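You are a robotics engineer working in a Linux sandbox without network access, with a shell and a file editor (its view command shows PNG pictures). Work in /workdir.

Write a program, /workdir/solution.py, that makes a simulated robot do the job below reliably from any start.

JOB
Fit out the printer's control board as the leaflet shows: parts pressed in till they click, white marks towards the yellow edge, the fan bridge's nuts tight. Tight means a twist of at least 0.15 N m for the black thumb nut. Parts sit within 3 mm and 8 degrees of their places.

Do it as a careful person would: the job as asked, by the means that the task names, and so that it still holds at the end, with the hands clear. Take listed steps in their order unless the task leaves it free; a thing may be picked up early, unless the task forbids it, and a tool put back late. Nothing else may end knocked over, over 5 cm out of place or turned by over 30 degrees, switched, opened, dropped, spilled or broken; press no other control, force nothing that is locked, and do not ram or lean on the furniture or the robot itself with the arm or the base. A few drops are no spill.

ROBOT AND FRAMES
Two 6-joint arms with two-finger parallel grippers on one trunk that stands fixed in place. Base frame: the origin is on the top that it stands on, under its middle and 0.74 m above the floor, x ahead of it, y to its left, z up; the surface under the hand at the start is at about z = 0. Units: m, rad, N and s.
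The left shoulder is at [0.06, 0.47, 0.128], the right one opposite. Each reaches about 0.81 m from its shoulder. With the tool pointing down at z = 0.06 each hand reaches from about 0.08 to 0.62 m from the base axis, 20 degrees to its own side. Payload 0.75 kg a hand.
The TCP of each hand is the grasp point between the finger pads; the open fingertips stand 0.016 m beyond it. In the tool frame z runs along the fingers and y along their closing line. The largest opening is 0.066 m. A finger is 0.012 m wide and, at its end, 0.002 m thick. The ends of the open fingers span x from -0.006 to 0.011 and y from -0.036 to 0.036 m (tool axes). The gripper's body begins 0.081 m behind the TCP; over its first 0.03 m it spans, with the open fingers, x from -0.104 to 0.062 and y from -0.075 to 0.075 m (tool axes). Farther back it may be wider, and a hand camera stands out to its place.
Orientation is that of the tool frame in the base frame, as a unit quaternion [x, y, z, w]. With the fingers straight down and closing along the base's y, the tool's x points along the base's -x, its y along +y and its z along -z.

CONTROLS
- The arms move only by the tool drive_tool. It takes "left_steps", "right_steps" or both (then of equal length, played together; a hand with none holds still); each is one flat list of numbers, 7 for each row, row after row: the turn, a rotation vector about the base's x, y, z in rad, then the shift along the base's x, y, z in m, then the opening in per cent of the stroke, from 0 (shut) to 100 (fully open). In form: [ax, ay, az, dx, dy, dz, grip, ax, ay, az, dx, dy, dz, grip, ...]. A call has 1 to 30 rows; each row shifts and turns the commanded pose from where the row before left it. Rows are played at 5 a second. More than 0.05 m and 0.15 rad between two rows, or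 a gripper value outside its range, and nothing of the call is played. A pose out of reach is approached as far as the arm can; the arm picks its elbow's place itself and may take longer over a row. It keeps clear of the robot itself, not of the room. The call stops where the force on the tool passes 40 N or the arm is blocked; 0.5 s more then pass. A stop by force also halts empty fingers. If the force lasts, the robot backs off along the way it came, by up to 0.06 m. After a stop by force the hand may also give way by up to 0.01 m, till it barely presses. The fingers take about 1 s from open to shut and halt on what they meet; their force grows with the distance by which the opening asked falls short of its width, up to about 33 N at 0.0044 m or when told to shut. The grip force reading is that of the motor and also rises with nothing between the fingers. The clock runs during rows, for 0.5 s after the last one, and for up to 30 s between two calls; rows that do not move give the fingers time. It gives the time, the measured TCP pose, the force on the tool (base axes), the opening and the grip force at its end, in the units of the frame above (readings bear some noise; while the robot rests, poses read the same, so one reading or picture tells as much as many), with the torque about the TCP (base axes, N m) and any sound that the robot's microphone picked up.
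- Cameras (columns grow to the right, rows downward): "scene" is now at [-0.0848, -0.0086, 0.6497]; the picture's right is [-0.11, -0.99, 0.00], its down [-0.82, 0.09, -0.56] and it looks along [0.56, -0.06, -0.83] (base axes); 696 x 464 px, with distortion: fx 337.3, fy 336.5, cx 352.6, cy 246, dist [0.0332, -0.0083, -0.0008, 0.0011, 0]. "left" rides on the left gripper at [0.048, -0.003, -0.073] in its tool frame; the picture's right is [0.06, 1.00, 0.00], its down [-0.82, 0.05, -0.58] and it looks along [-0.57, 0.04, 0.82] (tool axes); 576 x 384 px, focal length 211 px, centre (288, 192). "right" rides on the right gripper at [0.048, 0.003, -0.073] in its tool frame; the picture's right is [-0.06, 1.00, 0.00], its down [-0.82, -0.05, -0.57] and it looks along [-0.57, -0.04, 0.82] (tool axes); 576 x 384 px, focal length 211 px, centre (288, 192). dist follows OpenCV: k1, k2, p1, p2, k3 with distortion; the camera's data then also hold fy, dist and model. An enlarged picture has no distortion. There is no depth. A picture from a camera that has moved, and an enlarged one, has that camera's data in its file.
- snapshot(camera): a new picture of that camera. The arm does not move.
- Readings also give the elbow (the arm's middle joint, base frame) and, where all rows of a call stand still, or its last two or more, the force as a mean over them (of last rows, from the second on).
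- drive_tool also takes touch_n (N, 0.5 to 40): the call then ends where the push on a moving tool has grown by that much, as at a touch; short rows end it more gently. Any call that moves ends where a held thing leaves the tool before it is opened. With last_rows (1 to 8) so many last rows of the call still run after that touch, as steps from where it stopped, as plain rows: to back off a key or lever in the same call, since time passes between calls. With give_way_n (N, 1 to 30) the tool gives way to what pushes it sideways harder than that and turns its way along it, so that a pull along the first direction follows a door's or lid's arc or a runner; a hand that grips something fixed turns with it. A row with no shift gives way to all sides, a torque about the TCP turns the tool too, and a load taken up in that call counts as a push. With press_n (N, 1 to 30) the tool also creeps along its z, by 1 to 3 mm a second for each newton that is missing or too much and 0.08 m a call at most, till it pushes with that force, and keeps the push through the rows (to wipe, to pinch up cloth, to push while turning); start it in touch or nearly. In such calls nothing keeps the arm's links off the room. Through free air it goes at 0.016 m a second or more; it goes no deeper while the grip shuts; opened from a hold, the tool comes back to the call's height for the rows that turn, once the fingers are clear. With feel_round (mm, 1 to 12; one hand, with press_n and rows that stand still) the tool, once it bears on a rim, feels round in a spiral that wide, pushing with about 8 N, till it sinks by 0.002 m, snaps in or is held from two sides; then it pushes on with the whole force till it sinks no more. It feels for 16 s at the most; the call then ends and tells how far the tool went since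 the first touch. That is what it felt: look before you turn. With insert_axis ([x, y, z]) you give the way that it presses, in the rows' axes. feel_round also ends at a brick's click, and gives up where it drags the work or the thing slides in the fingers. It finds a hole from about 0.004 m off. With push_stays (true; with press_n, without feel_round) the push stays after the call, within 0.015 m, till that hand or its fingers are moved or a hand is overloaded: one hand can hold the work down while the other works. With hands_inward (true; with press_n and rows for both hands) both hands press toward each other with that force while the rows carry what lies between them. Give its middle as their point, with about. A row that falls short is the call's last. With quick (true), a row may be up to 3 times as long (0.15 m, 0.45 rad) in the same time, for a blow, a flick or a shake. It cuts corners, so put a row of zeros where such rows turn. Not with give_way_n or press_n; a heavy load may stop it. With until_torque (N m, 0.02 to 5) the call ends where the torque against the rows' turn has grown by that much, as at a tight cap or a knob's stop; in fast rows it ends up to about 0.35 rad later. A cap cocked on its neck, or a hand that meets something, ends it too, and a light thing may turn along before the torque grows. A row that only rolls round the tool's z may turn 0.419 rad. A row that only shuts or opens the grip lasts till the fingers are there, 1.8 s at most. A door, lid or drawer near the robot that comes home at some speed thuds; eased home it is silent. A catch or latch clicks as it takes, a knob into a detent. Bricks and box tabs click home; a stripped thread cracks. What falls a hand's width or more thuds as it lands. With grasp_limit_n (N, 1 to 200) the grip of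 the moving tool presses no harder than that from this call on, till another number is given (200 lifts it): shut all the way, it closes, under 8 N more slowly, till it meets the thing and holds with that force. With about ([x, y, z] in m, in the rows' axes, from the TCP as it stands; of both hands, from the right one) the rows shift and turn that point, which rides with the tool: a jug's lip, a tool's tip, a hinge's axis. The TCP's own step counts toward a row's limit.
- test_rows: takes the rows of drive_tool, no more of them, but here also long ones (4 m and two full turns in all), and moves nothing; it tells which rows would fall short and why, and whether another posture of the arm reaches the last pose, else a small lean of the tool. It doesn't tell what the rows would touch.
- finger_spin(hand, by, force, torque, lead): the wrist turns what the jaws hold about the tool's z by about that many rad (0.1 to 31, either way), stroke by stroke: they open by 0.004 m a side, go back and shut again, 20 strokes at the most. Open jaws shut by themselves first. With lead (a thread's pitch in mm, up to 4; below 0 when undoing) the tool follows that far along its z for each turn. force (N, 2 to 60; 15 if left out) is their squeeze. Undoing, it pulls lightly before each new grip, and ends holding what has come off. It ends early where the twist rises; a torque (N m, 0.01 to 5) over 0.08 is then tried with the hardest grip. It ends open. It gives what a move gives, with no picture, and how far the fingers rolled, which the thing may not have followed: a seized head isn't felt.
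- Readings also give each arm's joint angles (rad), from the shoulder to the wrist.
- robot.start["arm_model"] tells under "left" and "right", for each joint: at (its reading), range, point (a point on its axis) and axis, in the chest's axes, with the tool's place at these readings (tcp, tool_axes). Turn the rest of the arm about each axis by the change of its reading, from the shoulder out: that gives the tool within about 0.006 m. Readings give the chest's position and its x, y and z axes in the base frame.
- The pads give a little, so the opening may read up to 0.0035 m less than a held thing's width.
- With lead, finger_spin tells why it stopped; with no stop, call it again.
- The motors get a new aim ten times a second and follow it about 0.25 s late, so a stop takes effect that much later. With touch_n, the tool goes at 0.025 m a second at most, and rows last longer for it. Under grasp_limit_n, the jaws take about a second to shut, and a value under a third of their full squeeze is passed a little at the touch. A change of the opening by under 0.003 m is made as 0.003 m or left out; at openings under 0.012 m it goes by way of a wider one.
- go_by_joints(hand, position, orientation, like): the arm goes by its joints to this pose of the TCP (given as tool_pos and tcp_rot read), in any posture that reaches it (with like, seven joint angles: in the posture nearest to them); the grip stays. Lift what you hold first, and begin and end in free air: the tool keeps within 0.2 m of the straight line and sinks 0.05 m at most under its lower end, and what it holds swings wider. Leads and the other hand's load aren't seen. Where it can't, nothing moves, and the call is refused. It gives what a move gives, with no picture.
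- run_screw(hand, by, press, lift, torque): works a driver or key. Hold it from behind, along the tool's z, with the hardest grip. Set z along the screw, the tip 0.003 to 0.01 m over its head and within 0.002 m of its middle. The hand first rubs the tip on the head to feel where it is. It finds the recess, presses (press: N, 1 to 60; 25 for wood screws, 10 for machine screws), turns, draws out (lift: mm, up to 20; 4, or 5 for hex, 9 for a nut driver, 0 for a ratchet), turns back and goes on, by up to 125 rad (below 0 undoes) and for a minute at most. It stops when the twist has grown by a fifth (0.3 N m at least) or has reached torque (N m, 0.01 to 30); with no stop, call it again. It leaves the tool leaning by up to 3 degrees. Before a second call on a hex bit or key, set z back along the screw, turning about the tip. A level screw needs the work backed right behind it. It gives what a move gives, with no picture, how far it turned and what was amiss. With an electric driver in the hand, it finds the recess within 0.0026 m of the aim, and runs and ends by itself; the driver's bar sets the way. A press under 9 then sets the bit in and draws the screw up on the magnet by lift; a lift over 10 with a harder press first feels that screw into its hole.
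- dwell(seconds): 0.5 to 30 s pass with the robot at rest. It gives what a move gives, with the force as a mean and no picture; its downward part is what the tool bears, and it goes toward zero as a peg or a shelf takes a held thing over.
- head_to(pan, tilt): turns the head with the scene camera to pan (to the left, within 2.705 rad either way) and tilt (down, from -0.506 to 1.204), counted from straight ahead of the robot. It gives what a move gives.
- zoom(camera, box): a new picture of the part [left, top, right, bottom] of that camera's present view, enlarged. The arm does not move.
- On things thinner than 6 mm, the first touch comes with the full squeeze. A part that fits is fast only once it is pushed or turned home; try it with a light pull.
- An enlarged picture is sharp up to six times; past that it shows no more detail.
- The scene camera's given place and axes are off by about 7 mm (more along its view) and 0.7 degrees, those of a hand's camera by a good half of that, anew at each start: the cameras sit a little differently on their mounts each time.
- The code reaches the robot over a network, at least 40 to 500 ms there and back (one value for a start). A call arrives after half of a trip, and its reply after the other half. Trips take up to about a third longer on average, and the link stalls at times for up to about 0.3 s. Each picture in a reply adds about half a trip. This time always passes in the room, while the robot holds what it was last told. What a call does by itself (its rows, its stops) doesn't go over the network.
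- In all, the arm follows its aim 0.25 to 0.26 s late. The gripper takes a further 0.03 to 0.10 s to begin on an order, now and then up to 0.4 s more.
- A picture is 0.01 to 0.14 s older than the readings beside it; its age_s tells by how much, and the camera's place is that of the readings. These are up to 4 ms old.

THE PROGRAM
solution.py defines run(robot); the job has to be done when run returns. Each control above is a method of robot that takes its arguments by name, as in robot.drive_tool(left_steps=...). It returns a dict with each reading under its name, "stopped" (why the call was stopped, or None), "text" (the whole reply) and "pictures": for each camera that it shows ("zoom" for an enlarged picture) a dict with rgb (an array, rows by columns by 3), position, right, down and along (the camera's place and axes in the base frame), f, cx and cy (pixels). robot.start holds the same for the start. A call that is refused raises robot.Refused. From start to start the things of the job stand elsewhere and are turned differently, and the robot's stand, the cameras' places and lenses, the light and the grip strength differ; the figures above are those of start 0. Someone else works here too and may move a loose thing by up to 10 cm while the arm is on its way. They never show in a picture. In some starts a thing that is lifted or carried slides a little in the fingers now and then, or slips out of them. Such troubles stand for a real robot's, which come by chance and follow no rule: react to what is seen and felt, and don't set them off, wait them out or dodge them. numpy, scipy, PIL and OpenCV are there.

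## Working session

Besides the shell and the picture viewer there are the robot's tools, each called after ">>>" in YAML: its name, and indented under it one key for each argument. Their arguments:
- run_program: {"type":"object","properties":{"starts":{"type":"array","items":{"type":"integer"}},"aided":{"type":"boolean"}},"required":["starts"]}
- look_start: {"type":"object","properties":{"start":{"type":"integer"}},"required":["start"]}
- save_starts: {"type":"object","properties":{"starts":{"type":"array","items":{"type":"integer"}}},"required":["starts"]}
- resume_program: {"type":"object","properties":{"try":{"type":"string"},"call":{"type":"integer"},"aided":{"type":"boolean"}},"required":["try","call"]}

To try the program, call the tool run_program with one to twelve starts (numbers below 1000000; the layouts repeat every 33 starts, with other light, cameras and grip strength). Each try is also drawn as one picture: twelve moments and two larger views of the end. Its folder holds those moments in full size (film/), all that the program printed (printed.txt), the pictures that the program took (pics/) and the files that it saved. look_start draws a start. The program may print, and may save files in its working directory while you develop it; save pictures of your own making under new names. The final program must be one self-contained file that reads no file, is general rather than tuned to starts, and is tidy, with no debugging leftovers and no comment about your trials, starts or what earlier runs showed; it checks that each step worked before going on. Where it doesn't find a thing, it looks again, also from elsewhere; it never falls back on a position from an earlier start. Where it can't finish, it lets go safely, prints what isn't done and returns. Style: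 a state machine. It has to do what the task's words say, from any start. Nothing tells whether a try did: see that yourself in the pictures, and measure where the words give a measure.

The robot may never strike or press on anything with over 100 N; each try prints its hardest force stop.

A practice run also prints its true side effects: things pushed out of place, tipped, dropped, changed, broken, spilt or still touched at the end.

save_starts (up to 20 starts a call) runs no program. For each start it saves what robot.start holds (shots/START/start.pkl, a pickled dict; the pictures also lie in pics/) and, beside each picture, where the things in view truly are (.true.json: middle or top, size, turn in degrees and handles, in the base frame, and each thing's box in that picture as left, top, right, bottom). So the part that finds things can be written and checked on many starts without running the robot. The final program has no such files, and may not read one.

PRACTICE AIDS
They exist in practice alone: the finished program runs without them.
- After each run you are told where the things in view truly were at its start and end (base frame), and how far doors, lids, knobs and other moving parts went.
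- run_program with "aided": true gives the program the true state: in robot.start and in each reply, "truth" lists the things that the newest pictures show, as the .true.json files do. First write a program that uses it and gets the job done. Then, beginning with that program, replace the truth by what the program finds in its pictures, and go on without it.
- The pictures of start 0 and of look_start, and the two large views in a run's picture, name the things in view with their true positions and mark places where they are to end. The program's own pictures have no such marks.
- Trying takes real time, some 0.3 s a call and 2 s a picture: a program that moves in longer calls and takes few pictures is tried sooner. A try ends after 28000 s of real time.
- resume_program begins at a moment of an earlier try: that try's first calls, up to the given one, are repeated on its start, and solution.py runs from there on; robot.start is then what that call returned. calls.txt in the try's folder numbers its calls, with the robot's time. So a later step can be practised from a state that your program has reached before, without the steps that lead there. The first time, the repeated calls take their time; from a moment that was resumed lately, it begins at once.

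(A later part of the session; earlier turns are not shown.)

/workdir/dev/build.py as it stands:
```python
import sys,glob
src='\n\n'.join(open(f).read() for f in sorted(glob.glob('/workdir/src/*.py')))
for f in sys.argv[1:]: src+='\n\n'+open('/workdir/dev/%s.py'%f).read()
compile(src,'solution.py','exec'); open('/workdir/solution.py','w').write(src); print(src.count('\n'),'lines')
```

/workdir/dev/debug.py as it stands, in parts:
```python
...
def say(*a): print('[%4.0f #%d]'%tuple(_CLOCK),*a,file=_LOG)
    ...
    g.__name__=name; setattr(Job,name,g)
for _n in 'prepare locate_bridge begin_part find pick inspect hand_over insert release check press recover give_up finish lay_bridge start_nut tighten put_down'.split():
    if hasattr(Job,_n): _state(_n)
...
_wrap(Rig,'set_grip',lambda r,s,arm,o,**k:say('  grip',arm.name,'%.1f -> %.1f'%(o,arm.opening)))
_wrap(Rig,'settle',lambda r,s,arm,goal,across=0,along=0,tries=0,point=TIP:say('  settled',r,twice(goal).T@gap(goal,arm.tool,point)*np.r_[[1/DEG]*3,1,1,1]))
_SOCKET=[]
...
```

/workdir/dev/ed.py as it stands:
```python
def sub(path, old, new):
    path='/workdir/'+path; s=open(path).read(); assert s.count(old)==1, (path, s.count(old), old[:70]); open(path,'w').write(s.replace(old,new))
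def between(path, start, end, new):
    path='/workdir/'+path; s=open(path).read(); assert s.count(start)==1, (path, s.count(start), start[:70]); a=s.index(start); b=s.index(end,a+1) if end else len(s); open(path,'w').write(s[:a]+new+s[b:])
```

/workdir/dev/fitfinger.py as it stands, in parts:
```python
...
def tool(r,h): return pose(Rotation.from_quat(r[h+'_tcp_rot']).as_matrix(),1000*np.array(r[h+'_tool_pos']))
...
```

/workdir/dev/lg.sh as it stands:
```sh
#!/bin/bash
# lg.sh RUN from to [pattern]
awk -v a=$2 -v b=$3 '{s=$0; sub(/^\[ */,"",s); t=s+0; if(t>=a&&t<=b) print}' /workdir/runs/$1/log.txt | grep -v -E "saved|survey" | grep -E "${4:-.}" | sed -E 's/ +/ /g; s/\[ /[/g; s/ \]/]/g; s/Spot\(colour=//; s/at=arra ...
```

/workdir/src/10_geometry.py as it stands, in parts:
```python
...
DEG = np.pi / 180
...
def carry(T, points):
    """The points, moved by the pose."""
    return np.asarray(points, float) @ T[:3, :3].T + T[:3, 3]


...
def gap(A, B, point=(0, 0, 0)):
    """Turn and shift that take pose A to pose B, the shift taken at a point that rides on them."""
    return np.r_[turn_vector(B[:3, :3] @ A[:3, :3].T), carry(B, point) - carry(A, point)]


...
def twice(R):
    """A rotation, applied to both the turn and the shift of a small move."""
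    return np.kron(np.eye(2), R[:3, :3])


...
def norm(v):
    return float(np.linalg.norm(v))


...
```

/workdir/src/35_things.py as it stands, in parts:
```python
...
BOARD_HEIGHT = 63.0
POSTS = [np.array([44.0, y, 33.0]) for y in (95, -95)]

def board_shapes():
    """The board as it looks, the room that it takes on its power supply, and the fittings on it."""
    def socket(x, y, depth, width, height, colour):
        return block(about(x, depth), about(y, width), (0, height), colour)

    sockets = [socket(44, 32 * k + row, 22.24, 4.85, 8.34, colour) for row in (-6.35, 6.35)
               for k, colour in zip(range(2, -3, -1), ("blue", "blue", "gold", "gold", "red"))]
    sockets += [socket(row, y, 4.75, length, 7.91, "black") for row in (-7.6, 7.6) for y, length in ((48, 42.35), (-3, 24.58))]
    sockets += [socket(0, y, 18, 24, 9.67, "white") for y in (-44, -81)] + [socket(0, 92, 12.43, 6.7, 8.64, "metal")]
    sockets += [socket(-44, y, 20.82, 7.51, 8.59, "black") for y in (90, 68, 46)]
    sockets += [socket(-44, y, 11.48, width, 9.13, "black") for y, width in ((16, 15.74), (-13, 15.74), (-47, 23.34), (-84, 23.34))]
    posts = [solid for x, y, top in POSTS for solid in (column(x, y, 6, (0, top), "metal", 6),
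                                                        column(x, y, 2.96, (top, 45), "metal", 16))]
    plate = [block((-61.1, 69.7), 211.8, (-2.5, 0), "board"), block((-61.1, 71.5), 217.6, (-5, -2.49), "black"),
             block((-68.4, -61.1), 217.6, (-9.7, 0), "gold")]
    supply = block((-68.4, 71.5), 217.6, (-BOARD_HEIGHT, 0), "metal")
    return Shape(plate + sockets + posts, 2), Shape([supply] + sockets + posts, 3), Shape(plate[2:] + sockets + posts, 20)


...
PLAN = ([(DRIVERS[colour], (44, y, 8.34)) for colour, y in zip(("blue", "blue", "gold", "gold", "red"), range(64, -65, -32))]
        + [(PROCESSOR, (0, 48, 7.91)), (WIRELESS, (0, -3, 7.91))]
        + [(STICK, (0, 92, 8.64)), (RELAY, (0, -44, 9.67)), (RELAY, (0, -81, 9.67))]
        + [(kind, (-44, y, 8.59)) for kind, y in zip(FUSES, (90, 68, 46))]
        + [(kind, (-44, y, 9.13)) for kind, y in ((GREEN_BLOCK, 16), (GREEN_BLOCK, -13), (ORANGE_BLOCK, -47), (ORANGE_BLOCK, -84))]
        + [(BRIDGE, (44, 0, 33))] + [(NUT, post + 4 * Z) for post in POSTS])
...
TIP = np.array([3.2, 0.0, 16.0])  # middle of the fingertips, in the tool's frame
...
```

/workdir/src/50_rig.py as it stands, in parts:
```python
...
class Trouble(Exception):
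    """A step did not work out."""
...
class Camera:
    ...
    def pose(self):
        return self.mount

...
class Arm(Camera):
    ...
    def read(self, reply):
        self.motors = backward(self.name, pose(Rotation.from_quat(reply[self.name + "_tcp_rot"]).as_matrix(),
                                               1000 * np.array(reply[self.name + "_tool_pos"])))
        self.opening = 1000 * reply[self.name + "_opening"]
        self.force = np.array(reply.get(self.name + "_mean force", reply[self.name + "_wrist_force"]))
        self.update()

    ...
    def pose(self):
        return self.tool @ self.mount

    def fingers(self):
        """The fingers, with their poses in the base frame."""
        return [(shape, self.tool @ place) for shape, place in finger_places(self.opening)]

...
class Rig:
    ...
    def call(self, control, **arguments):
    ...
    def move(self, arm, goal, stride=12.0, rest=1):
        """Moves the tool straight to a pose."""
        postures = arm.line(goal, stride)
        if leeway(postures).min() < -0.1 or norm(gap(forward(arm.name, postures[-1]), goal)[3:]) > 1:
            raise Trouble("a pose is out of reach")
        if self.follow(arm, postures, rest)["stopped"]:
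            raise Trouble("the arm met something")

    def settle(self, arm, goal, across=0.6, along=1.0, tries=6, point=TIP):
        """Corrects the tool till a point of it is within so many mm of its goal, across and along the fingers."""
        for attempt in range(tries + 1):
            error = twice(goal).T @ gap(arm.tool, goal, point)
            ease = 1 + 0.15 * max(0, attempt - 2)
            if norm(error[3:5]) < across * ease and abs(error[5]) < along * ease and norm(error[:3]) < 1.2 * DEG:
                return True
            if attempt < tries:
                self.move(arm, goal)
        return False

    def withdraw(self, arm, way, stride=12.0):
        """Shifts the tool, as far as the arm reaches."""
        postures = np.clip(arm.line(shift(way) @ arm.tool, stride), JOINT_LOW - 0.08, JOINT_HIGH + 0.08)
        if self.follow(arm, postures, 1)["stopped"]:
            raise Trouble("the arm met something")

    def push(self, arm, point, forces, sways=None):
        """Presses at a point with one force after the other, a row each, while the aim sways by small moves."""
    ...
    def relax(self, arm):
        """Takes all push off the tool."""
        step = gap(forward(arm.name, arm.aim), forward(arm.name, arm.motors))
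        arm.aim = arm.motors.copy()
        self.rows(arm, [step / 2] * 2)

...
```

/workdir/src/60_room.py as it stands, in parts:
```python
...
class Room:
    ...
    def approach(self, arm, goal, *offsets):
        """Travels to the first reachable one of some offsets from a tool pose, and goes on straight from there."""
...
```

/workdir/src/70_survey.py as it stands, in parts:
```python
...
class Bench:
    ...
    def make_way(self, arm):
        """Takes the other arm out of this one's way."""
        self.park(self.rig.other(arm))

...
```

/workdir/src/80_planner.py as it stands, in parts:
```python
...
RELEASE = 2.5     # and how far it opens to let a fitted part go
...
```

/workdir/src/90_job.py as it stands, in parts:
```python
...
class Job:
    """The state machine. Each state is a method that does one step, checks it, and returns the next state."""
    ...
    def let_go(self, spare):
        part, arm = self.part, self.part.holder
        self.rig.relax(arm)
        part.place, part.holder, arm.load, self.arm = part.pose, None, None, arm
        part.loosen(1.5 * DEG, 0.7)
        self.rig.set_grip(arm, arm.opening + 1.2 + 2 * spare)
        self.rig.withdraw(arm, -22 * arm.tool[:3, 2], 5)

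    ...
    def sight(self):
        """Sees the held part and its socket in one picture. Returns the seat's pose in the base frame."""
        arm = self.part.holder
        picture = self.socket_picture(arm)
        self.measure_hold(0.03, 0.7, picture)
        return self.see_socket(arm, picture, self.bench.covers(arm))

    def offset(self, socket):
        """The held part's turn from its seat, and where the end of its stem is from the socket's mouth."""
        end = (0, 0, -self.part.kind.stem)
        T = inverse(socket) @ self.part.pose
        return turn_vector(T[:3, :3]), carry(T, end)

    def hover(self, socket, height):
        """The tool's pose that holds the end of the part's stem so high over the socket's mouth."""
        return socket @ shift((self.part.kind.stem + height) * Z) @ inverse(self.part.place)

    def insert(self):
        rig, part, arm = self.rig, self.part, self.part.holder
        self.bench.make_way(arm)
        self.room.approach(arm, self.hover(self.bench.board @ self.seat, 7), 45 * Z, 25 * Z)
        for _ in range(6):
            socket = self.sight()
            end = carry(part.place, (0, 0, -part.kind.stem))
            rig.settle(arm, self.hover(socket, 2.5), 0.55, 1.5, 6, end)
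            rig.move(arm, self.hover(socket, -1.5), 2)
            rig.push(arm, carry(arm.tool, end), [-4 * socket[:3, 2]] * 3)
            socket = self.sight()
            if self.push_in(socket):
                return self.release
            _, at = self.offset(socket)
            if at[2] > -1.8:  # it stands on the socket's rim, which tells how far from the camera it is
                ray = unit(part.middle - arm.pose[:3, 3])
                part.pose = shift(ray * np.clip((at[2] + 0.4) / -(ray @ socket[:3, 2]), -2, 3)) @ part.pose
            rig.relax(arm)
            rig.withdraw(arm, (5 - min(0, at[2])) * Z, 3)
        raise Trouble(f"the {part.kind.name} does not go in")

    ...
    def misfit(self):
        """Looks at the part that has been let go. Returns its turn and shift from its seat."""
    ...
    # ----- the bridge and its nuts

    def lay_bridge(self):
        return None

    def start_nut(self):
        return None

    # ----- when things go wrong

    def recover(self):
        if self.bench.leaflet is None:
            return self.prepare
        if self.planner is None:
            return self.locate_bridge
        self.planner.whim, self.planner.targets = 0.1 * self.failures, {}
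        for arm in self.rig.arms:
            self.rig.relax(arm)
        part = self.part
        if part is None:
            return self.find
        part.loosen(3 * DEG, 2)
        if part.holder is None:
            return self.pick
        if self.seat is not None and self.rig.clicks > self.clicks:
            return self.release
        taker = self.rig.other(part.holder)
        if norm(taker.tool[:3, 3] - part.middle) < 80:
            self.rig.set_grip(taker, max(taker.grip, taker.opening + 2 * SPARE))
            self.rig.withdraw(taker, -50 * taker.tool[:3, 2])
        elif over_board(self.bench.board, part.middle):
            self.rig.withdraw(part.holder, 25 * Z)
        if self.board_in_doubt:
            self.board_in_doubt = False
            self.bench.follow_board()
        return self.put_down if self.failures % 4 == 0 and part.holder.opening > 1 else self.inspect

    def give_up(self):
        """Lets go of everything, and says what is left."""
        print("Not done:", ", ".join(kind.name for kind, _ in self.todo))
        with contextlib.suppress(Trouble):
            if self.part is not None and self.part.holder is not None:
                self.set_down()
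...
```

View /workdir/v/a.png

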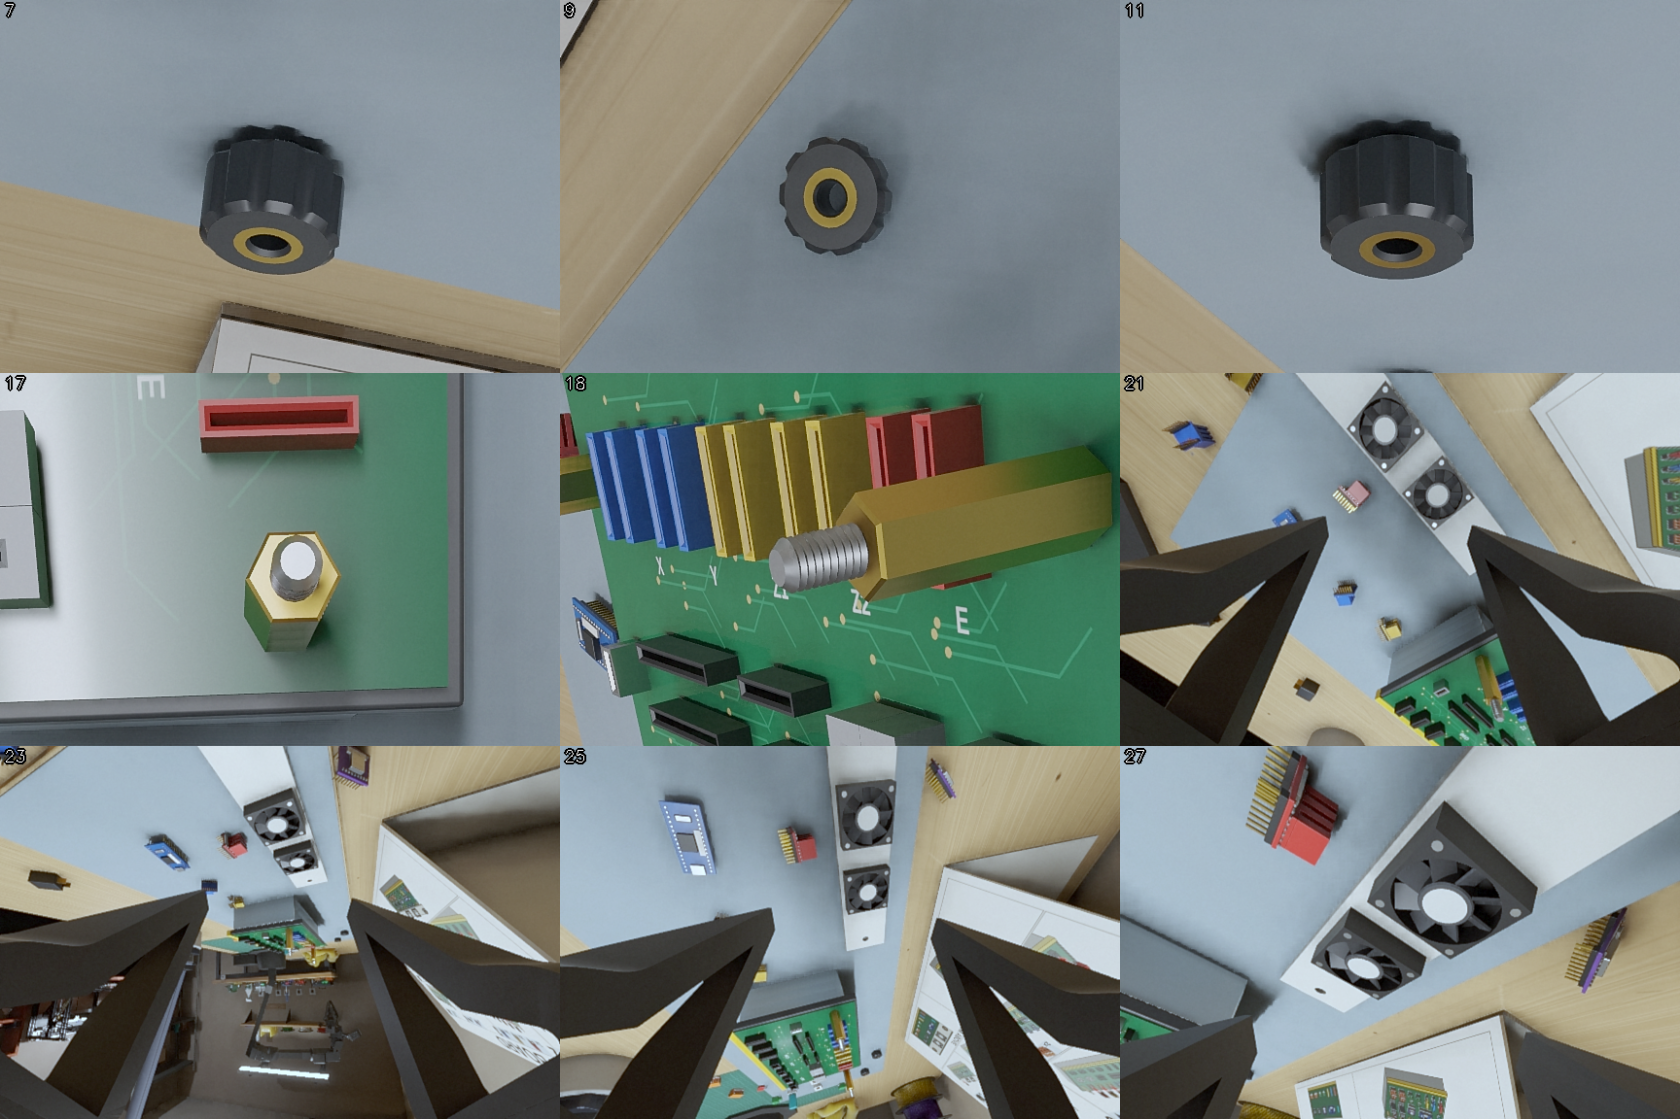

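```bash
cd /workdir; cat > /tmp/e2.py <<'EOF'
exec(open('/workdir/dev/ed.py').read())
between('src/50_rig.py','    def settle(self','    def withdraw(self','''    def settle(self, arm, goal, across=0.6, along=1.0, tries=6, points=(TIP,)):
        """Corrects the tool till some points of it are within so many mm of their goals, across and along the fingers."""
        for attempt in range(tries + 1):
            errors = np.array([gap(arm.tool, goal, point) for point in points]) @ twice(goal)
            ease = 1 + 0.15 * max(0, attempt - 2)
            if (np.hypot(*errors[:, 3:5].T).max() < across * ease and np.abs(errors[:, 5]).max() < along * ease
                    and norm(errors[0, :3]) < 1.2 * DEG):
                return True
            if attempt < tries:
                self.move(arm, goal)
        return False

''')
sub('src/90_job.py','0.55, 1.5, 6, end)','0.55, 1.5, 6, [end])')
sub('dev/debug.py',"tries=0,point=TIP:say('  settled',r,twice(goal).T@gap(goal,arm.tool,point)","tries=0,points=(TIP,):say('  settled',r,twice(goal).T@gap(goal,arm.tool,np.mean(points,0))")
sub('src/35_things.py','POSTS = [','STUD = 12.0  # length of the threaded studs on the posts\nPOSTS = [')
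sub('src/35_things.py','(top, 45)','(top, top + STUD)')
between('src/90_job.py','    def lay_bridge(self','    # ----- when things go wrong','''    def lay_bridge(self):
        rig, part, arm = self.rig, self.part, self.part.holder
        self.bench.make_way(arm)
        self.room.approach(arm, self.hover(self.bench.board @ self.seat, STUD + 8), 45 * Z, 25 * Z)
        for _ in range(8):
            socket = self.sight()
            holes, down = carry(part.place, [(0, y, 0) for _, y, _ in POSTS]), -socket[:3, 2]
            rig.settle(arm, self.hover(socket, STUD + 3), 0.6, 1.5, 8, holes)
            rig.move(arm, self.hover(socket, STUD - 2), 2)
            for _ in range(5):
                height = self.offset(socket)[1][2]
                rig.push(arm, part.middle, [4 * down] * 3, [np.r_[gap(part.pose, socket)[:3], 0, 0, 0]] * 3)
                if self.offset(socket)[1][2] > height - 0.6:
                    break
            socket = self.sight()
            if self.offset(socket)[1][2] < 2.5:
                self.let_go(RELEASE + 1)
                rig.withdraw(arm, 25 * Z)
                return self.check_bridge
            rig.relax(arm)
            rig.withdraw(arm, (STUD + 5 - self.offset(socket)[1][2]) * Z, 3)
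        raise Trouble("the fan bridge does not go over its studs")

    def check_bridge(self):
        error = self.misfit()
        if norm(error[3:]) > 3 or norm(error[:3]) > 2 * DEG:
            raise Trouble("the fan bridge sits askew")
        return self.end_part

    def start_nut(self):
        rig, part, arm = self.rig, self.part, self.part.holder
        self.bench.make_way(arm)
        self.room.approach(arm, self.hover(self.bench.board @ self.seat, 8 + 7), 45 * Z, 25 * Z)
        for _ in range(6):
            socket = self.sight()
            rig.settle(arm, self.hover(socket, 8 + 2.5), 0.55, 1.5, 6, [part.place[:3, 3]])
            rig.move(arm, self.hover(socket, 8 - 1.5), 2)
            rig.push(arm, part.pose[:3, 3], [-4 * socket[:3, 2]] * 3)
            socket = self.sight()
            if norm(self.offset(socket)[1][:2]) < 1.3:
                return self.tighten
            rig.relax(arm)
            rig.withdraw(arm, 6 * Z, 3)
        raise Trouble("the nut does not find its stud")

    def tighten(self):
        rig, part, arm = self.rig, self.part, self.part.holder
        for by in (6, 25, 31):
            reply = rig.call("finger_spin", hand=arm.name, by=by, force=20, torque=0.3, lead=1)
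            say(reply["text"], arm.tool[:3, 3], arm.joints)
            self.misfit_of = None
        arm.aim, arm.grip = arm.motors.copy(), arm.opening
        part.place, part.holder, arm.load, self.arm = self.bench.board @ self.seat, None, None, arm
        rig.withdraw(arm, 22 * Z, 5)
        self.misfit()
        return self.end_part

''')
EOF
python3 /tmp/e2.py; cat > dev/x7.py <<'EOF'
def run(robot):
    job=Job(robot); job.MOST_FAILURES=4
    s=int(os.getcwd().split('start')[-1])
    job.todo=[PLAN[k] for k in {0:(17,18,19),1:(17,18,19),2:(17,18,19),3:(7,12,10),4:(6,7,11)}[s%5]]
    job.run(job.prepare)
EOF
sed -i "s/lay_bridge start_nut tighten put_down/lay_bridge check_bridge start_nut tighten put_down/" dev/debug.py; python3 dev/build.py debug x7 && python3 -c "import solution"; rm -f log.txt calls.pkl pics.pkl
```

```text
2768 lines
```

>>> run_program:
  starts: [0,1,2,3,4]

```text
start 0: the program ran to its end; ended at 163 s after 86 calls; force stops 0; side effects: none; picture: runs/028_start0/film.png
truly, at the start (base frame, m): fan bridge middle [0.385, 0.245, 0.016], turned -90.0 degrees; blue driver module middle [0.255, 0.2, 0.016], turned -123.0 degrees; blue driver module middle [0.261, 0.388, 0.012], turned 67.0 degrees; gold driver module middle [0.259, 0.14, 0.016], turned -19.0 degrees; gold driver module middle [0.334, 0.378, 0.012], turned 90.0 degrees; red driver module middle [0.333, 0.262, 0.016], turned 0.0 degrees; processor module middle [0.265, 0.274, 0.015], turned 78.0 degrees; wireless module middle [0.446, 0.289, 0.009], turned 135.0 degrees; plug-in relay middle [0.082, 0.29, 0.008], turned -135.0 degrees; plug-in relay middle [0.082, 0.13, 0.008], turned 13.0 degrees; red fuse middle [0.152, -0.218, 0.011],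 turned 135.0 degrees; blue fuse middle [0.232, -0.191, 0.011], turned -176.0 degrees; yellow fuse middle [0.285, -0.245, 0.011], turned -3.0 degrees; green terminal block middle [0.316, -0.367, 0.015], turned -116.0 degrees; green terminal block middle [0.155, -0.313, 0.015], turned -96.0 degrees; orange terminal block middle [0.091, -0.132, 0.007], turned 165.0 degrees
truly, at the end (base frame, m): fan bridge middle [0.317, 0.001, 0.092], turned 80.0 degrees; blue driver module middle [0.255, 0.2, 0.016], turned -123.0 degrees; blue driver module middle [0.261, 0.388, 0.012], turned 67.0 degrees; gold driver module middle [0.259, 0.14, 0.016], turned -19.0 degrees; gold driver module middle [0.334, 0.378, 0.012], turned 90.0 degrees; red driver module middle [0.333, 0.262, 0.016], turned 0.0 degrees; processor module middle [0.265, 0.274, 0.015], turned 78.0 degrees; wireless module middle [0.446, 0.289, 0.009], turned 135.0 degrees; plug-in relay middle [0.082, 0.29, 0.008], turned -135.0 degrees; plug-in relay middle [0.082, 0.13, 0.008], turned 13.0 degrees; red fuse middle [0.152, -0.218, 0.011], turned 135.0 degrees; blue fuse middle [0.232, -0.191, 0.011], turned -176.0 degrees; yellow fuse middle [0.285, -0.245, 0.011], turned -4.0 degrees; green terminal block middle [0.316, -0.367, 0.015], turned -116.0 degrees; green terminal block middle [0.155, -0.313, 0.015], turned -96.0 degrees; orange terminal block middle [0.091, -0.132, 0.007], turned 165.0 degrees
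pick: the arm met something
inspect: the fan bridge has slipped out
lay_bridge: the arm met something
inspect: the fan bridge has slipped out
Not done: fan bridge, thumb nut, thumb nut

start 1: the program ran to its end; ended at 2856 s after 1529 calls; force stops 0; side effects: none; picture: runs/028_start1/film.png
truly, at the start (base frame, m): fan bridge middle [0.453, 0.27, 0.016], turned 110.0 degrees; blue driver module middle [0.374, 0.331, 0.008], turned -167.0 degrees; blue driver module middle [0.283, 0.372, 0.012], turned 160.0 degrees; gold driver module middle [0.34, 0.174, 0.016], turned 57.0 degrees; gold driver module middle [0.32, 0.125, 0.016], turned 7.0 degrees; red driver module middle [0.36, 0.1, 0.02], turned -90.0 degrees; processor module middle [0.314, 0.24, 0.015], turned 77.0 degrees; wireless module middle [0.3, 0.175, 0.015], turned -90.0 degrees; plug-in relay middle [0.103, 0.311, 0.008], turned 54.0 degrees; plug-in relay middle [0.216, 0.197, 0.016], turned -122.0 degrees; red fuse middle [0.31, -0.229, 0.011], turned 153.0 degrees; blue fuse middle [0.203, -0.21, 0.011], turned 173.0 degrees; yellow fuse middle [0.343, -0.182, 0.011], turned -26.0 degrees; green terminal block middle [0.365, -0.353, 0.015], turned -115.0 degrees; green terminal block middle [0.064, -0.33, 0.007], turned 179.0 degrees; orange terminal block middle [0.144, -0.23, 0.007], turned 180.0 degrees
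truly, at the end (base frame, m): fan bridge middle [0.38, -0.049, 0.104], turned -89.0 degrees; blue driver module middle [0.374, 0.331, 0.008], turned -167.0 degrees; blue driver module middle [0.283, 0.372, 0.012], turned 160.0 degrees; gold driver module middle [0.34, 0.174, 0.016], turned 57.0 degrees; gold driver module middle [0.32, 0.125, 0.016], turned 7.0 degrees; red driver module middle [0.36, 0.1, 0.02], turned -90.0 degrees; processor module middle [0.242, 0.268, 0.015], turned 26.0 degrees; wireless module middle [0.3, 0.175, 0.015], turned -90.0 degrees; plug-in relay middle [0.103, 0.311, 0.008], turned 54.0 degrees; plug-in relay middle [0.216, 0.197, 0.016], turned -122.0 degrees; red fuse middle [0.31, -0.229, 0.011], turned 153.0 degrees; blue fuse middle [0.203, -0.21, 0.011], turned 173.0 degrees; yellow fuse middle [0.343, -0.182, 0.011], turned -27.0 degrees; green terminal block middle [0.365, -0.353, 0.015], turned -115.0 degrees; green terminal block middle [0.064, -0.33, 0.007], turned 179.0 degrees; orange terminal block middle [0.144, -0.23, 0.007], turned 180.0 degrees
tighten: the thumb nut is not at its place
find: no thumb nut is to be found
find: no thumb nut is to be found
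find: no thumb nut is to be found
Not done: thumb nut

start 2: the program ran to its end; ended at 587 s after 319 calls; force stops 0; side effects: none; picture: runs/028_start2/film.png
truly, at the start (base frame, m): fan bridge middle [0.447, 0.279, 0.016], turned -92.0 degrees; blue driver module middle [0.317, 0.177, 0.016], turned -147.0 degrees; blue driver module middle [0.298, 0.131, 0.016], turned 3.0 degrees; gold driver module middle [0.36, 0.24, 0.02], turned -90.0 degrees; gold driver module middle [0.339, 0.297, 0.016], turned -44.0 degrees; red driver module middle [0.294, 0.239, 0.016], turned 87.0 degrees; processor module middle [0.36, 0.348, 0.015], turned 102.0 degrees; wireless module middle [0.3, 0.363, 0.015], turned 42.0 degrees; plug-in relay middle [0.229, 0.365, 0.016], turned 83.0 degrees; plug-in relay middle [0.109, 0.226, 0.008], turned 176.0 degrees; red fuse middle [0.337, -0.451, 0.003], turned -105.0 degrees; blue fuse middle [0.333, -0.326, 0.011], turned -152.0 degrees; yellow fuse middle [0.122, -0.226, 0.003], turned 161.0 degrees; green terminal block middle [0.091, -0.163, 0.007], turned -84.0 degrees; green terminal block middle [0.271, -0.2, 0.015], turned 33.0 degrees; orange terminal block middle [0.215, -0.227, 0.015], turned -75.0 degrees
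truly, at the end (base frame, m): fan bridge middle [0.364, -0.011, 0.104], turned 97.0 degrees; blue driver module middle [0.316, 0.177, 0.016], turned -147.0 degrees; blue driver module middle [0.298, 0.131, 0.016], turned 3.0 degrees; gold driver module middle [0.36, 0.24, 0.02], turned -90.0 degrees; gold driver module middle [0.339, 0.297, 0.016], turned -44.0 degrees; red driver module middle [0.294, 0.239, 0.016], turned 87.0 degrees; processor module middle [0.36, 0.348, 0.015], turned 102.0 degrees; wireless module middle [0.3, 0.363, 0.015], turned 42.0 degrees; plug-in relay middle [0.228, 0.365, 0.016], turned 83.0 degrees; plug-in relay middle [0.109, 0.226, 0.008], turned 176.0 degrees; red fuse middle [0.337, -0.451, 0.003], turned -105.0 degrees; blue fuse middle [0.333, -0.326, 0.011], turned -153.0 degrees; yellow fuse middle [0.122, -0.226, 0.003], turned 161.0 degrees; green terminal block middle [0.091, -0.163, 0.007], turned -84.0 degrees; green terminal block middle [0.271, -0.2, 0.015], turned 33.0 degrees; orange terminal block middle [0.215, -0.227, 0.015], turned -75.0 degrees
tighten: the thumb nut is not at its place
start_nut: the thumb nut is not to be made out in the hand
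inspect: the thumb nut is not to be made out in the hand
hand_over: there is no free way
Not done: thumb nut, thumb nut

start 3: the program ran to its end; ended at 475 s after 373 calls; force stops 0; side effects: none; picture: runs/028_start3/film.png
truly, at the start (base frame, m): fan bridge middle [0.435, 0.245, 0.016], turned -90.0 degrees; blue driver module middle [0.36, 0.33, 0.02], turned -90.0 degrees; blue driver module middle [0.492, 0.291, 0.013], turned -3.0 degrees; gold driver module middle [0.319, 0.148, 0.016], turned -100.0 degrees; gold driver module middle [0.337, 0.206, 0.016], turned 99.0 degrees; red driver module middle [0.493, 0.231, 0.012], turned -11.0 degrees; processor module middle [0.316, 0.279, 0.015], turned -76.0 degrees; wireless module middle [0.3, 0.225, 0.015], turned -90.0 degrees; plug-in relay middle [0.22, 0.362, 0.016], turned -146.0 degrees; plug-in relay middle [0.175, 0.137, 0.01], turned 112.0 degrees; red fuse middle [0.108, -0.128, 0.003], turned -43.0 degrees; blue fuse middle [0.202, -0.221, 0.011], turned -170.0 degrees; yellow fuse middle [0.367, -0.349, 0.011], turned -118.0 degrees; green terminal block middle [0.196, -0.429, 0.007], turned -121.0 degrees; green terminal block middle [0.113, -0.188, 0.007], turned 88.0 degrees; orange terminal block middle [0.205, -0.36, 0.015], turned -163.0 degrees
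truly, at the end (base frame, m): fan bridge middle [0.435, 0.245, 0.016], turned -90.0 degrees; blue driver module middle [0.36, 0.33, 0.02], turned -90.0 degrees; blue driver module middle [0.494, 0.29, 0.012], turned -14.0 degrees; gold driver module middle [0.319, 0.148, 0.016], turned -100.0 degrees; gold driver module middle [0.337, 0.206, 0.016], turned 99.0 degrees; red driver module middle [0.495, 0.231, 0.012], turned -12.0 degrees; processor module middle [0.316, 0.279, 0.015], turned -76.0 degrees; wireless module middle [0.3, 0.225, 0.015], turned -90.0 degrees; plug-in relay middle [0.22, 0.362, 0.016], turned -146.0 degrees; plug-in relay middle [0.171, 0.135, 0.008], turned 112.0 degrees; red fuse middle [0.108, -0.128, 0.003], turned -43.0 degrees; blue fuse middle [0.202, -0.221, 0.011], turned -170.0 degrees; yellow fuse middle [0.367, -0.35, 0.011], turned -118.0 degrees; green terminal block middle [0.196, -0.429, 0.007], turned -121.0 degrees; green terminal block middle [0.113, -0.188, 0.007], turned 88.0 degrees; orange terminal block middle [0.205, -0.36, 0.015], turned -163.0 degrees
insert: the stick does not go in
insert: the stick does not go in
insert: the stick does not go in
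insert: the stick does not go in
Not done: stick, yellow fuse, red fuse

start 4: the program ran to its end; ended at 420 s after 243 calls; force stops 0; side effects: none; picture: runs/028_start4/film.png
truly, at the start (base frame, m): fan bridge middle [0.415, 0.232, 0.016], turned -86.0 degrees; blue driver module middle [0.339, 0.095, 0.016], turned 20.0 degrees; blue driver module middle [0.36, 0.235, 0.02], turned -90.0 degrees; gold driver module middle [0.6, 0.199, 0.012], turned 78.0 degrees; gold driver module middle [0.484, 0.233, 0.015], turned -13.0 degrees; red driver module middle [0.301, 0.137, 0.016], turned 113.0 degrees; processor module middle [0.484, 0.29, 0.015], turned -121.0 degrees; wireless module middle [0.338, 0.201, 0.015], turned 97.0 degrees; plug-in relay middle [0.192, 0.334, 0.012], turned -97.0 degrees; plug-in relay middle [0.197, 0.204, 0.016], turned 142.0 degrees; red fuse middle [0.355, -0.334, 0.011], turned 26.0 degrees; blue fuse middle [0.215, -0.339, 0.011], turned 143.0 degrees; yellow fuse middle [0.203, -0.301, 0.011], turned 112.0 degrees; green terminal block middle [0.354, -0.428, 0.01], turned 135.0 degrees; green terminal block middle [0.098, -0.259, 0.007], turned 7.0 degrees; orange terminal block middle [0.287, -0.226, 0.015], turned -62.0 degrees
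truly, at the end (base frame, m): fan bridge middle [0.415, 0.232, 0.016], turned -86.0 degrees; blue driver module middle [0.339, 0.095, 0.016], turned 20.0 degrees; blue driver module middle [0.36, 0.235, 0.02], turned -90.0 degrees; gold driver module middle [0.6, 0.199, 0.012], turned 78.0 degrees; gold driver module middle [0.484, 0.233, 0.015], turned -13.0 degrees; red driver module middle [0.301, 0.137, 0.016], turned 113.0 degrees; processor module middle [0.484, 0.29, 0.015], turned -121.0 degrees; wireless module middle [0.338, -0.052, 0.071], turned -90.0 degrees; plug-in relay middle [0.192, 0.335, 0.008], turned -95.0 degrees; plug-in relay middle [0.197, 0.204, 0.016], turned 142.0 degrees; red fuse middle [0.354, -0.334, 0.011], turned 26.0 degrees; blue fuse middle [0.293, 0.018, 0.074], turned 90.0 degrees; yellow fuse middle [0.203, -0.301, 0.011], turned 112.0 degrees; green terminal block middle [0.354, -0.428, 0.01], turned 135.0 degrees; green terminal block middle [0.098, -0.259, 0.007], turned 7.0 degrees; orange terminal block middle [0.287, -0.226, 0.015], turned -62.0 degrees
```

```bash
cd /workdir; W=200 dev/lg.sh 028_start0 80 200 | grep -v settled | head -40; echo; W=330 dev/lg.sh 028_start1 110 420 | grep -v -E "settled|locate|examine|look around" | head -90
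```

```text
[87 #38] grip right 60.0 -> 60.0
[89 #40] grip right 22.0 -> 21.9
[89 #49] STATE locate_bridge fan bridge cpu 6
[99 #51] bridge 'black', ([393.95, 217.26, 10.]), area=1679.0) e 0.15 c 0.87 [array([391.61, 245.36, 14.69])]
[99 #51] STATE begin_part fan bridge cpu 7
[99 #51] STATE find fan bridge cpu 7
[99 #51] STATE pick fan bridge cpu 7
[99 #51] first grasp left z [0. -0. -1.] y [1. 0. 0.] tip [0. -0. 1.] w 46.0 c 1.23 lean 0 slant 0
[105 #54] watch left fan bridge OK e 0.85 c 0.99 seen 810 sure 0 turned 0.2 side 0.4 depth -0.3 (raw -0.0 0.0deg) sd 0.9
[105 #54] afloat 0.7 -> 0.4
[112 #58] grip left 0.0 -> 45.1
[113 #59] reply drive_tool stopped in row 7 (left hand): the held thing left the tool; the commanded pose is now the measured one stopped in row 7 (left hand): the held thing left the tool; the comman
[113 #59] TROUBLE the arm met something
[113 #59] STATE recover fan bridge cpu 7
[116 #61] STATE inspect fan bridge cpu 7
[116 #61] TROUBLE the fan bridge has slipped out
[116 #61] STATE recover fan bridge cpu 7
[118 #63] STATE find fan bridge cpu 7
[120 #65] look around [390.15 246.24 10.]
[124 #67] bridge 'black', ([391.11, 275.12, 10.]), area=1444.0) e 0.30 c 0.96 [array([389.3 , 245.97, 15.82])]
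[124 #67] STATE pick fan bridge cpu 8
[124 #67] first grasp left z [0. -0. -1.] y [1. 0. 0.] tip [0. -3.2 1.] w 46.0 c 1.29 lean 2 slant 0
[130 #70] watch left fan bridge OK e 0.86 c 0.98 seen 809 sure 0 turned 0.9 side 0.7 depth 0.5 (raw +0.1 0.1deg) sd 0.9
[130 #70] afloat 0.7 -> 0.4
[136 #74] grip left 0.0 -> 45.1
[138 #75] STATE inspect fan bridge cpu 9
[138 #76] watch left fan bridge OK e 0.80 c 0.98 seen 658 sure 0 turned 0.7 side 0.3 depth 0.0 (raw +0.3 0.0deg) sd 0.9
[138 #76] next grasp None | held z [-0.01 -0. -1.] y [1. 0. -0.01] tip [-0.11 -3.46 1.06] w 46.3 c 0.00
[138 #76] STATE lay_bridge fan bridge cpu 9
[150 #80] watch left fan bridge OK e 0.79 c 0.97 seen 741 sure 0 turned 0.2 side 0.0 depth 0.0 (raw +0.1 0.1deg) sd 0.9
[150 #80] sight e 0.80 seen 826 board off [0.28 -0.46 -0.08] [-0.19 0.02 0.01] => turn [0.03 -0.36 -0.09] end [-0.06 -2.23 20.52]
[153 #82] reply drive_tool stopped in row 2 (left hand): the held thing left the tool; the commanded pose is now the measured one stopped in row 2 (left hand): the held thing left the tool; the comman
[153 #82] TROUBLE the arm met something
[153 #82] STATE recover fan bridge cpu 9
[158 #85] STATE inspect fan bridge cpu 9
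[158 #85] TROUBLE the fan bridge has slipped out
[158 #85] STATE give_up fan bridge cpu 9
[158 #85] STATE finish fan bridge cpu 9

[119 #74] push 4 F [4.36 -7.57 7.04] turn [-0.62 -0.13 0.05] end [0.51 -0.81 0.32] open 45.1
[120 #75] push 4 F [4.39 -8.06 11.21] turn [0.03 0.37 -0.03] end [0.47 -0.79 0.18] open 45.1
[120 #76] watch left fan bridge OK e 0.82 c 0.96 seen 804 sure 0 turned 0.1 side 0.0 depth -0.0 (raw -0.9 0.0deg) sd 0.8
[120 #76] sight e 0.78 seen 982 board off [0.36 -0.23 0.11] [-0.03 -0. -0.77] => turn [0.01 0.36 -0.03] end [0.93 -0.82 0.44]
[122 #78] grip left 53.3 -> 53.1
[125 #80] STATE check_bridge fan bridge cpu 7
[125 #81] watch left fan bridge OK e 0.82 c 0.95 seen 876 sure 0 turned 0.9 side 0.4 depth -0.3 (raw -0.4 0.1deg) sd 0.8
[125 #81] sits [0.09 -0.4 0.05] [0.76 -0.89 0.95]
[125 #81] STATE begin_part thumb nut cpu 7
[125 #81] STATE find thumb nut cpu 7
[147 #94] STATE pick thumb nut cpu 11
[147 #94] first grasp right z [-0.21 0.15 -0.97] y [-0.59 -0.81 0.] tip [-0.29 0.21 4.97] w 23.8 c 0.17 lean 14 slant 0
[156 #97] watch right thumb nut OK e 0.59 c 0.98 seen 194 sure 135 turned 0.9 side 1.1 depth -0.3 (raw -0.2 0.3deg) sd 0.9
[156 #97] afloat 1.7 -> 1.1
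[159 #100] grip right 0.0 -> 22.3
[161 #101] STATE inspect thumb nut cpu 12
[161 #102] watch right thumb nut OK e 0.52 c 0.94 seen 194 sure 272 turned 1.3 side 0.3 depth -0.0 (raw -1.1 0.1deg) sd 0.9
[161 #102] next grasp None | held z [-0.21 0.16 -0.97] y [-0.57 -0.82 -0.01] tip [-0.31 0.22 4.78] w 23.5 c 0.00
[161 #102] STATE start_nut thumb nut cpu 12
[168 #105] watch right thumb nut OK e 0.52 c 0.99 seen 187 sure 272 turned 0.2 side 0.0 depth -0.0 (raw -0.2 0.4deg) sd 0.9
[168 #105] sight e 0.92 seen 142 board off [-0.01 -0.06 0.12] [0.11 0.21 -1.04] => turn [-0.51 -0.65 -0.08] end [0.79 -2.13 10.89]
[174 #111] push 4 F [4.05 7.03 9.52] turn [0.2 0.11 -0.15] end [-0.27 0.35 5.96] open 22.3
[174 #112] watch right thumb nut OK e 0.53 c 1.00 seen 187 sure 272 turned 0.1 side 0.0 depth -0.0 (raw -0.2 0.3deg) sd 0.9
[174 #112] sight e 0.86 seen 142 board off [-0.03 -0.11 0.18] [0.25 0.24 -1.27] => turn [0.19 0.17 -0.28] end [-0.29 0.21 6.23]
[174 #112] STATE tighten thumb nut cpu 12
[245 #113] reply finger_spin the grip shut on nothing fingers rolled: 3.578 | strokes: 4 | stopped: the grip shut on nothing
[245 #113] clock: 245.4
[248 #114] reply finger_spin the jaws are shut, and hold nothing fingers rolled: 0.0 | strokes: 0 | stopped: the jaws are shut, and hold nothing
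[248 #114] clock: 247.5
[250 #115] reply finger_spin the jaws are shut, and hold nothing fingers rolled: 0.0 | strokes: 0 | stopped: the jaws are shut, and hold nothing
[250 #115] clock: 249.6
[251 #117] watch right thumb nut OK e 0.43 c 0.97 seen 206 sure 272 turned 0.8 side 4.4 depth -2.1 (raw +0.7 0.3deg) sd 1.6
[251 #117] sits [-0.48 0.18 -1.48] [-2.61 -2.39 3.23]
[251 #117] STATE begin_part thumb nut cpu 12
[251 #117] STATE find thumb nut cpu 12
[261 #123] STATE pick thumb nut cpu 14
[261 #123] first grasp right z [-0. 0. -1.] y [0.59 0.81 0.] tip [2.59 -1.88 4.1] w 23.8 c 0.90 lean 1 slant 0
[266 #126] watch right thumb nut OK e 0.61 c 1.00 seen 184 sure 109 turned 0.9 side 0.2 depth 0.3 (raw +0.1 0.3deg) sd 1.0
[266 #126] afloat 0.6 -> 0.3
[273 #133] grip right 0.0 -> 22.7
[275 #134] STATE inspect thumb nut cpu 14
[275 #135] watch right thumb nut OK e 0.55 c 0.96 seen 191 sure 151 turned 1.0 side 0.1 depth 0.0 (raw +0.3 0.0deg) sd 0.9
[275 #135] next grasp None | held z [-0.01 0.01 -1.] y [0.59 0.81 0.] tip [2.48 -1.72 0.88] w 23.9 c 0.00
[275 #135] STATE start_nut thumb nut cpu 14
[286 #139] watch right thumb nut OK e 0.56 c 0.96 seen 194 sure 151 turned 0.6 side 0.1 depth 0.0 (raw +0.0 0.6deg) sd 0.9
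[286 #139] sight e 0.81 seen 138 board off [0.07 0. 0.68] [0.21 1.48 -0.09] => turn [-0.2 0.3 -0.52] end [-1.59 -4.37 14.06]
[291 #143] push 4 F [1.69 1.52 12.06] turn [0.02 -0.5 -0.34] end [0.05 0.47 7.31] open 22.7
[291 #144] watch right thumb nut OK e 0.58 c 0.96 seen 189 sure 151 turned 0.2 side 0.1 depth -0.0 (raw -0.0 0.2deg) sd 0.9
[291 #144] sight e 0.86 seen 132 board off [0.04 0.03 0.72] [0.34 1.53 0.2] => turn [-0.09 -0.63 -0.37] end [-0.11 0.51 7.01]
[291 #144] STATE tighten thumb nut cpu 15
[355 #145] reply finger_spin None fingers rolled: 6.004 | strokes: 4
[355 #145] clock: 354.9
[391 #146] reply finger_spin the grip shut on nothing fingers rolled: 2.409 | strokes: 3 | stopped: the grip shut on nothing
[391 #146] clock: 391.2
[393 #147] reply finger_spin the jaws are shut, and hold nothing fingers rolled: 0.0 | strokes: 0 | stopped: the jaws are shut, and hold nothing
[393 #147] clock: 393.3
[395 #149] watch right thumb nut BAD e 0.36 c 0.99 seen 131 sure 151 turned 0.7 side 2.7 depth -0.1 (raw -0.1 0.7deg) sd 0.7
[397 #150] TROUBLE the thumb nut is not at its place
[397 #150] STATE recover thumb nut cpu 15
[399 #152] STATE find thumb nut cpu 15
```

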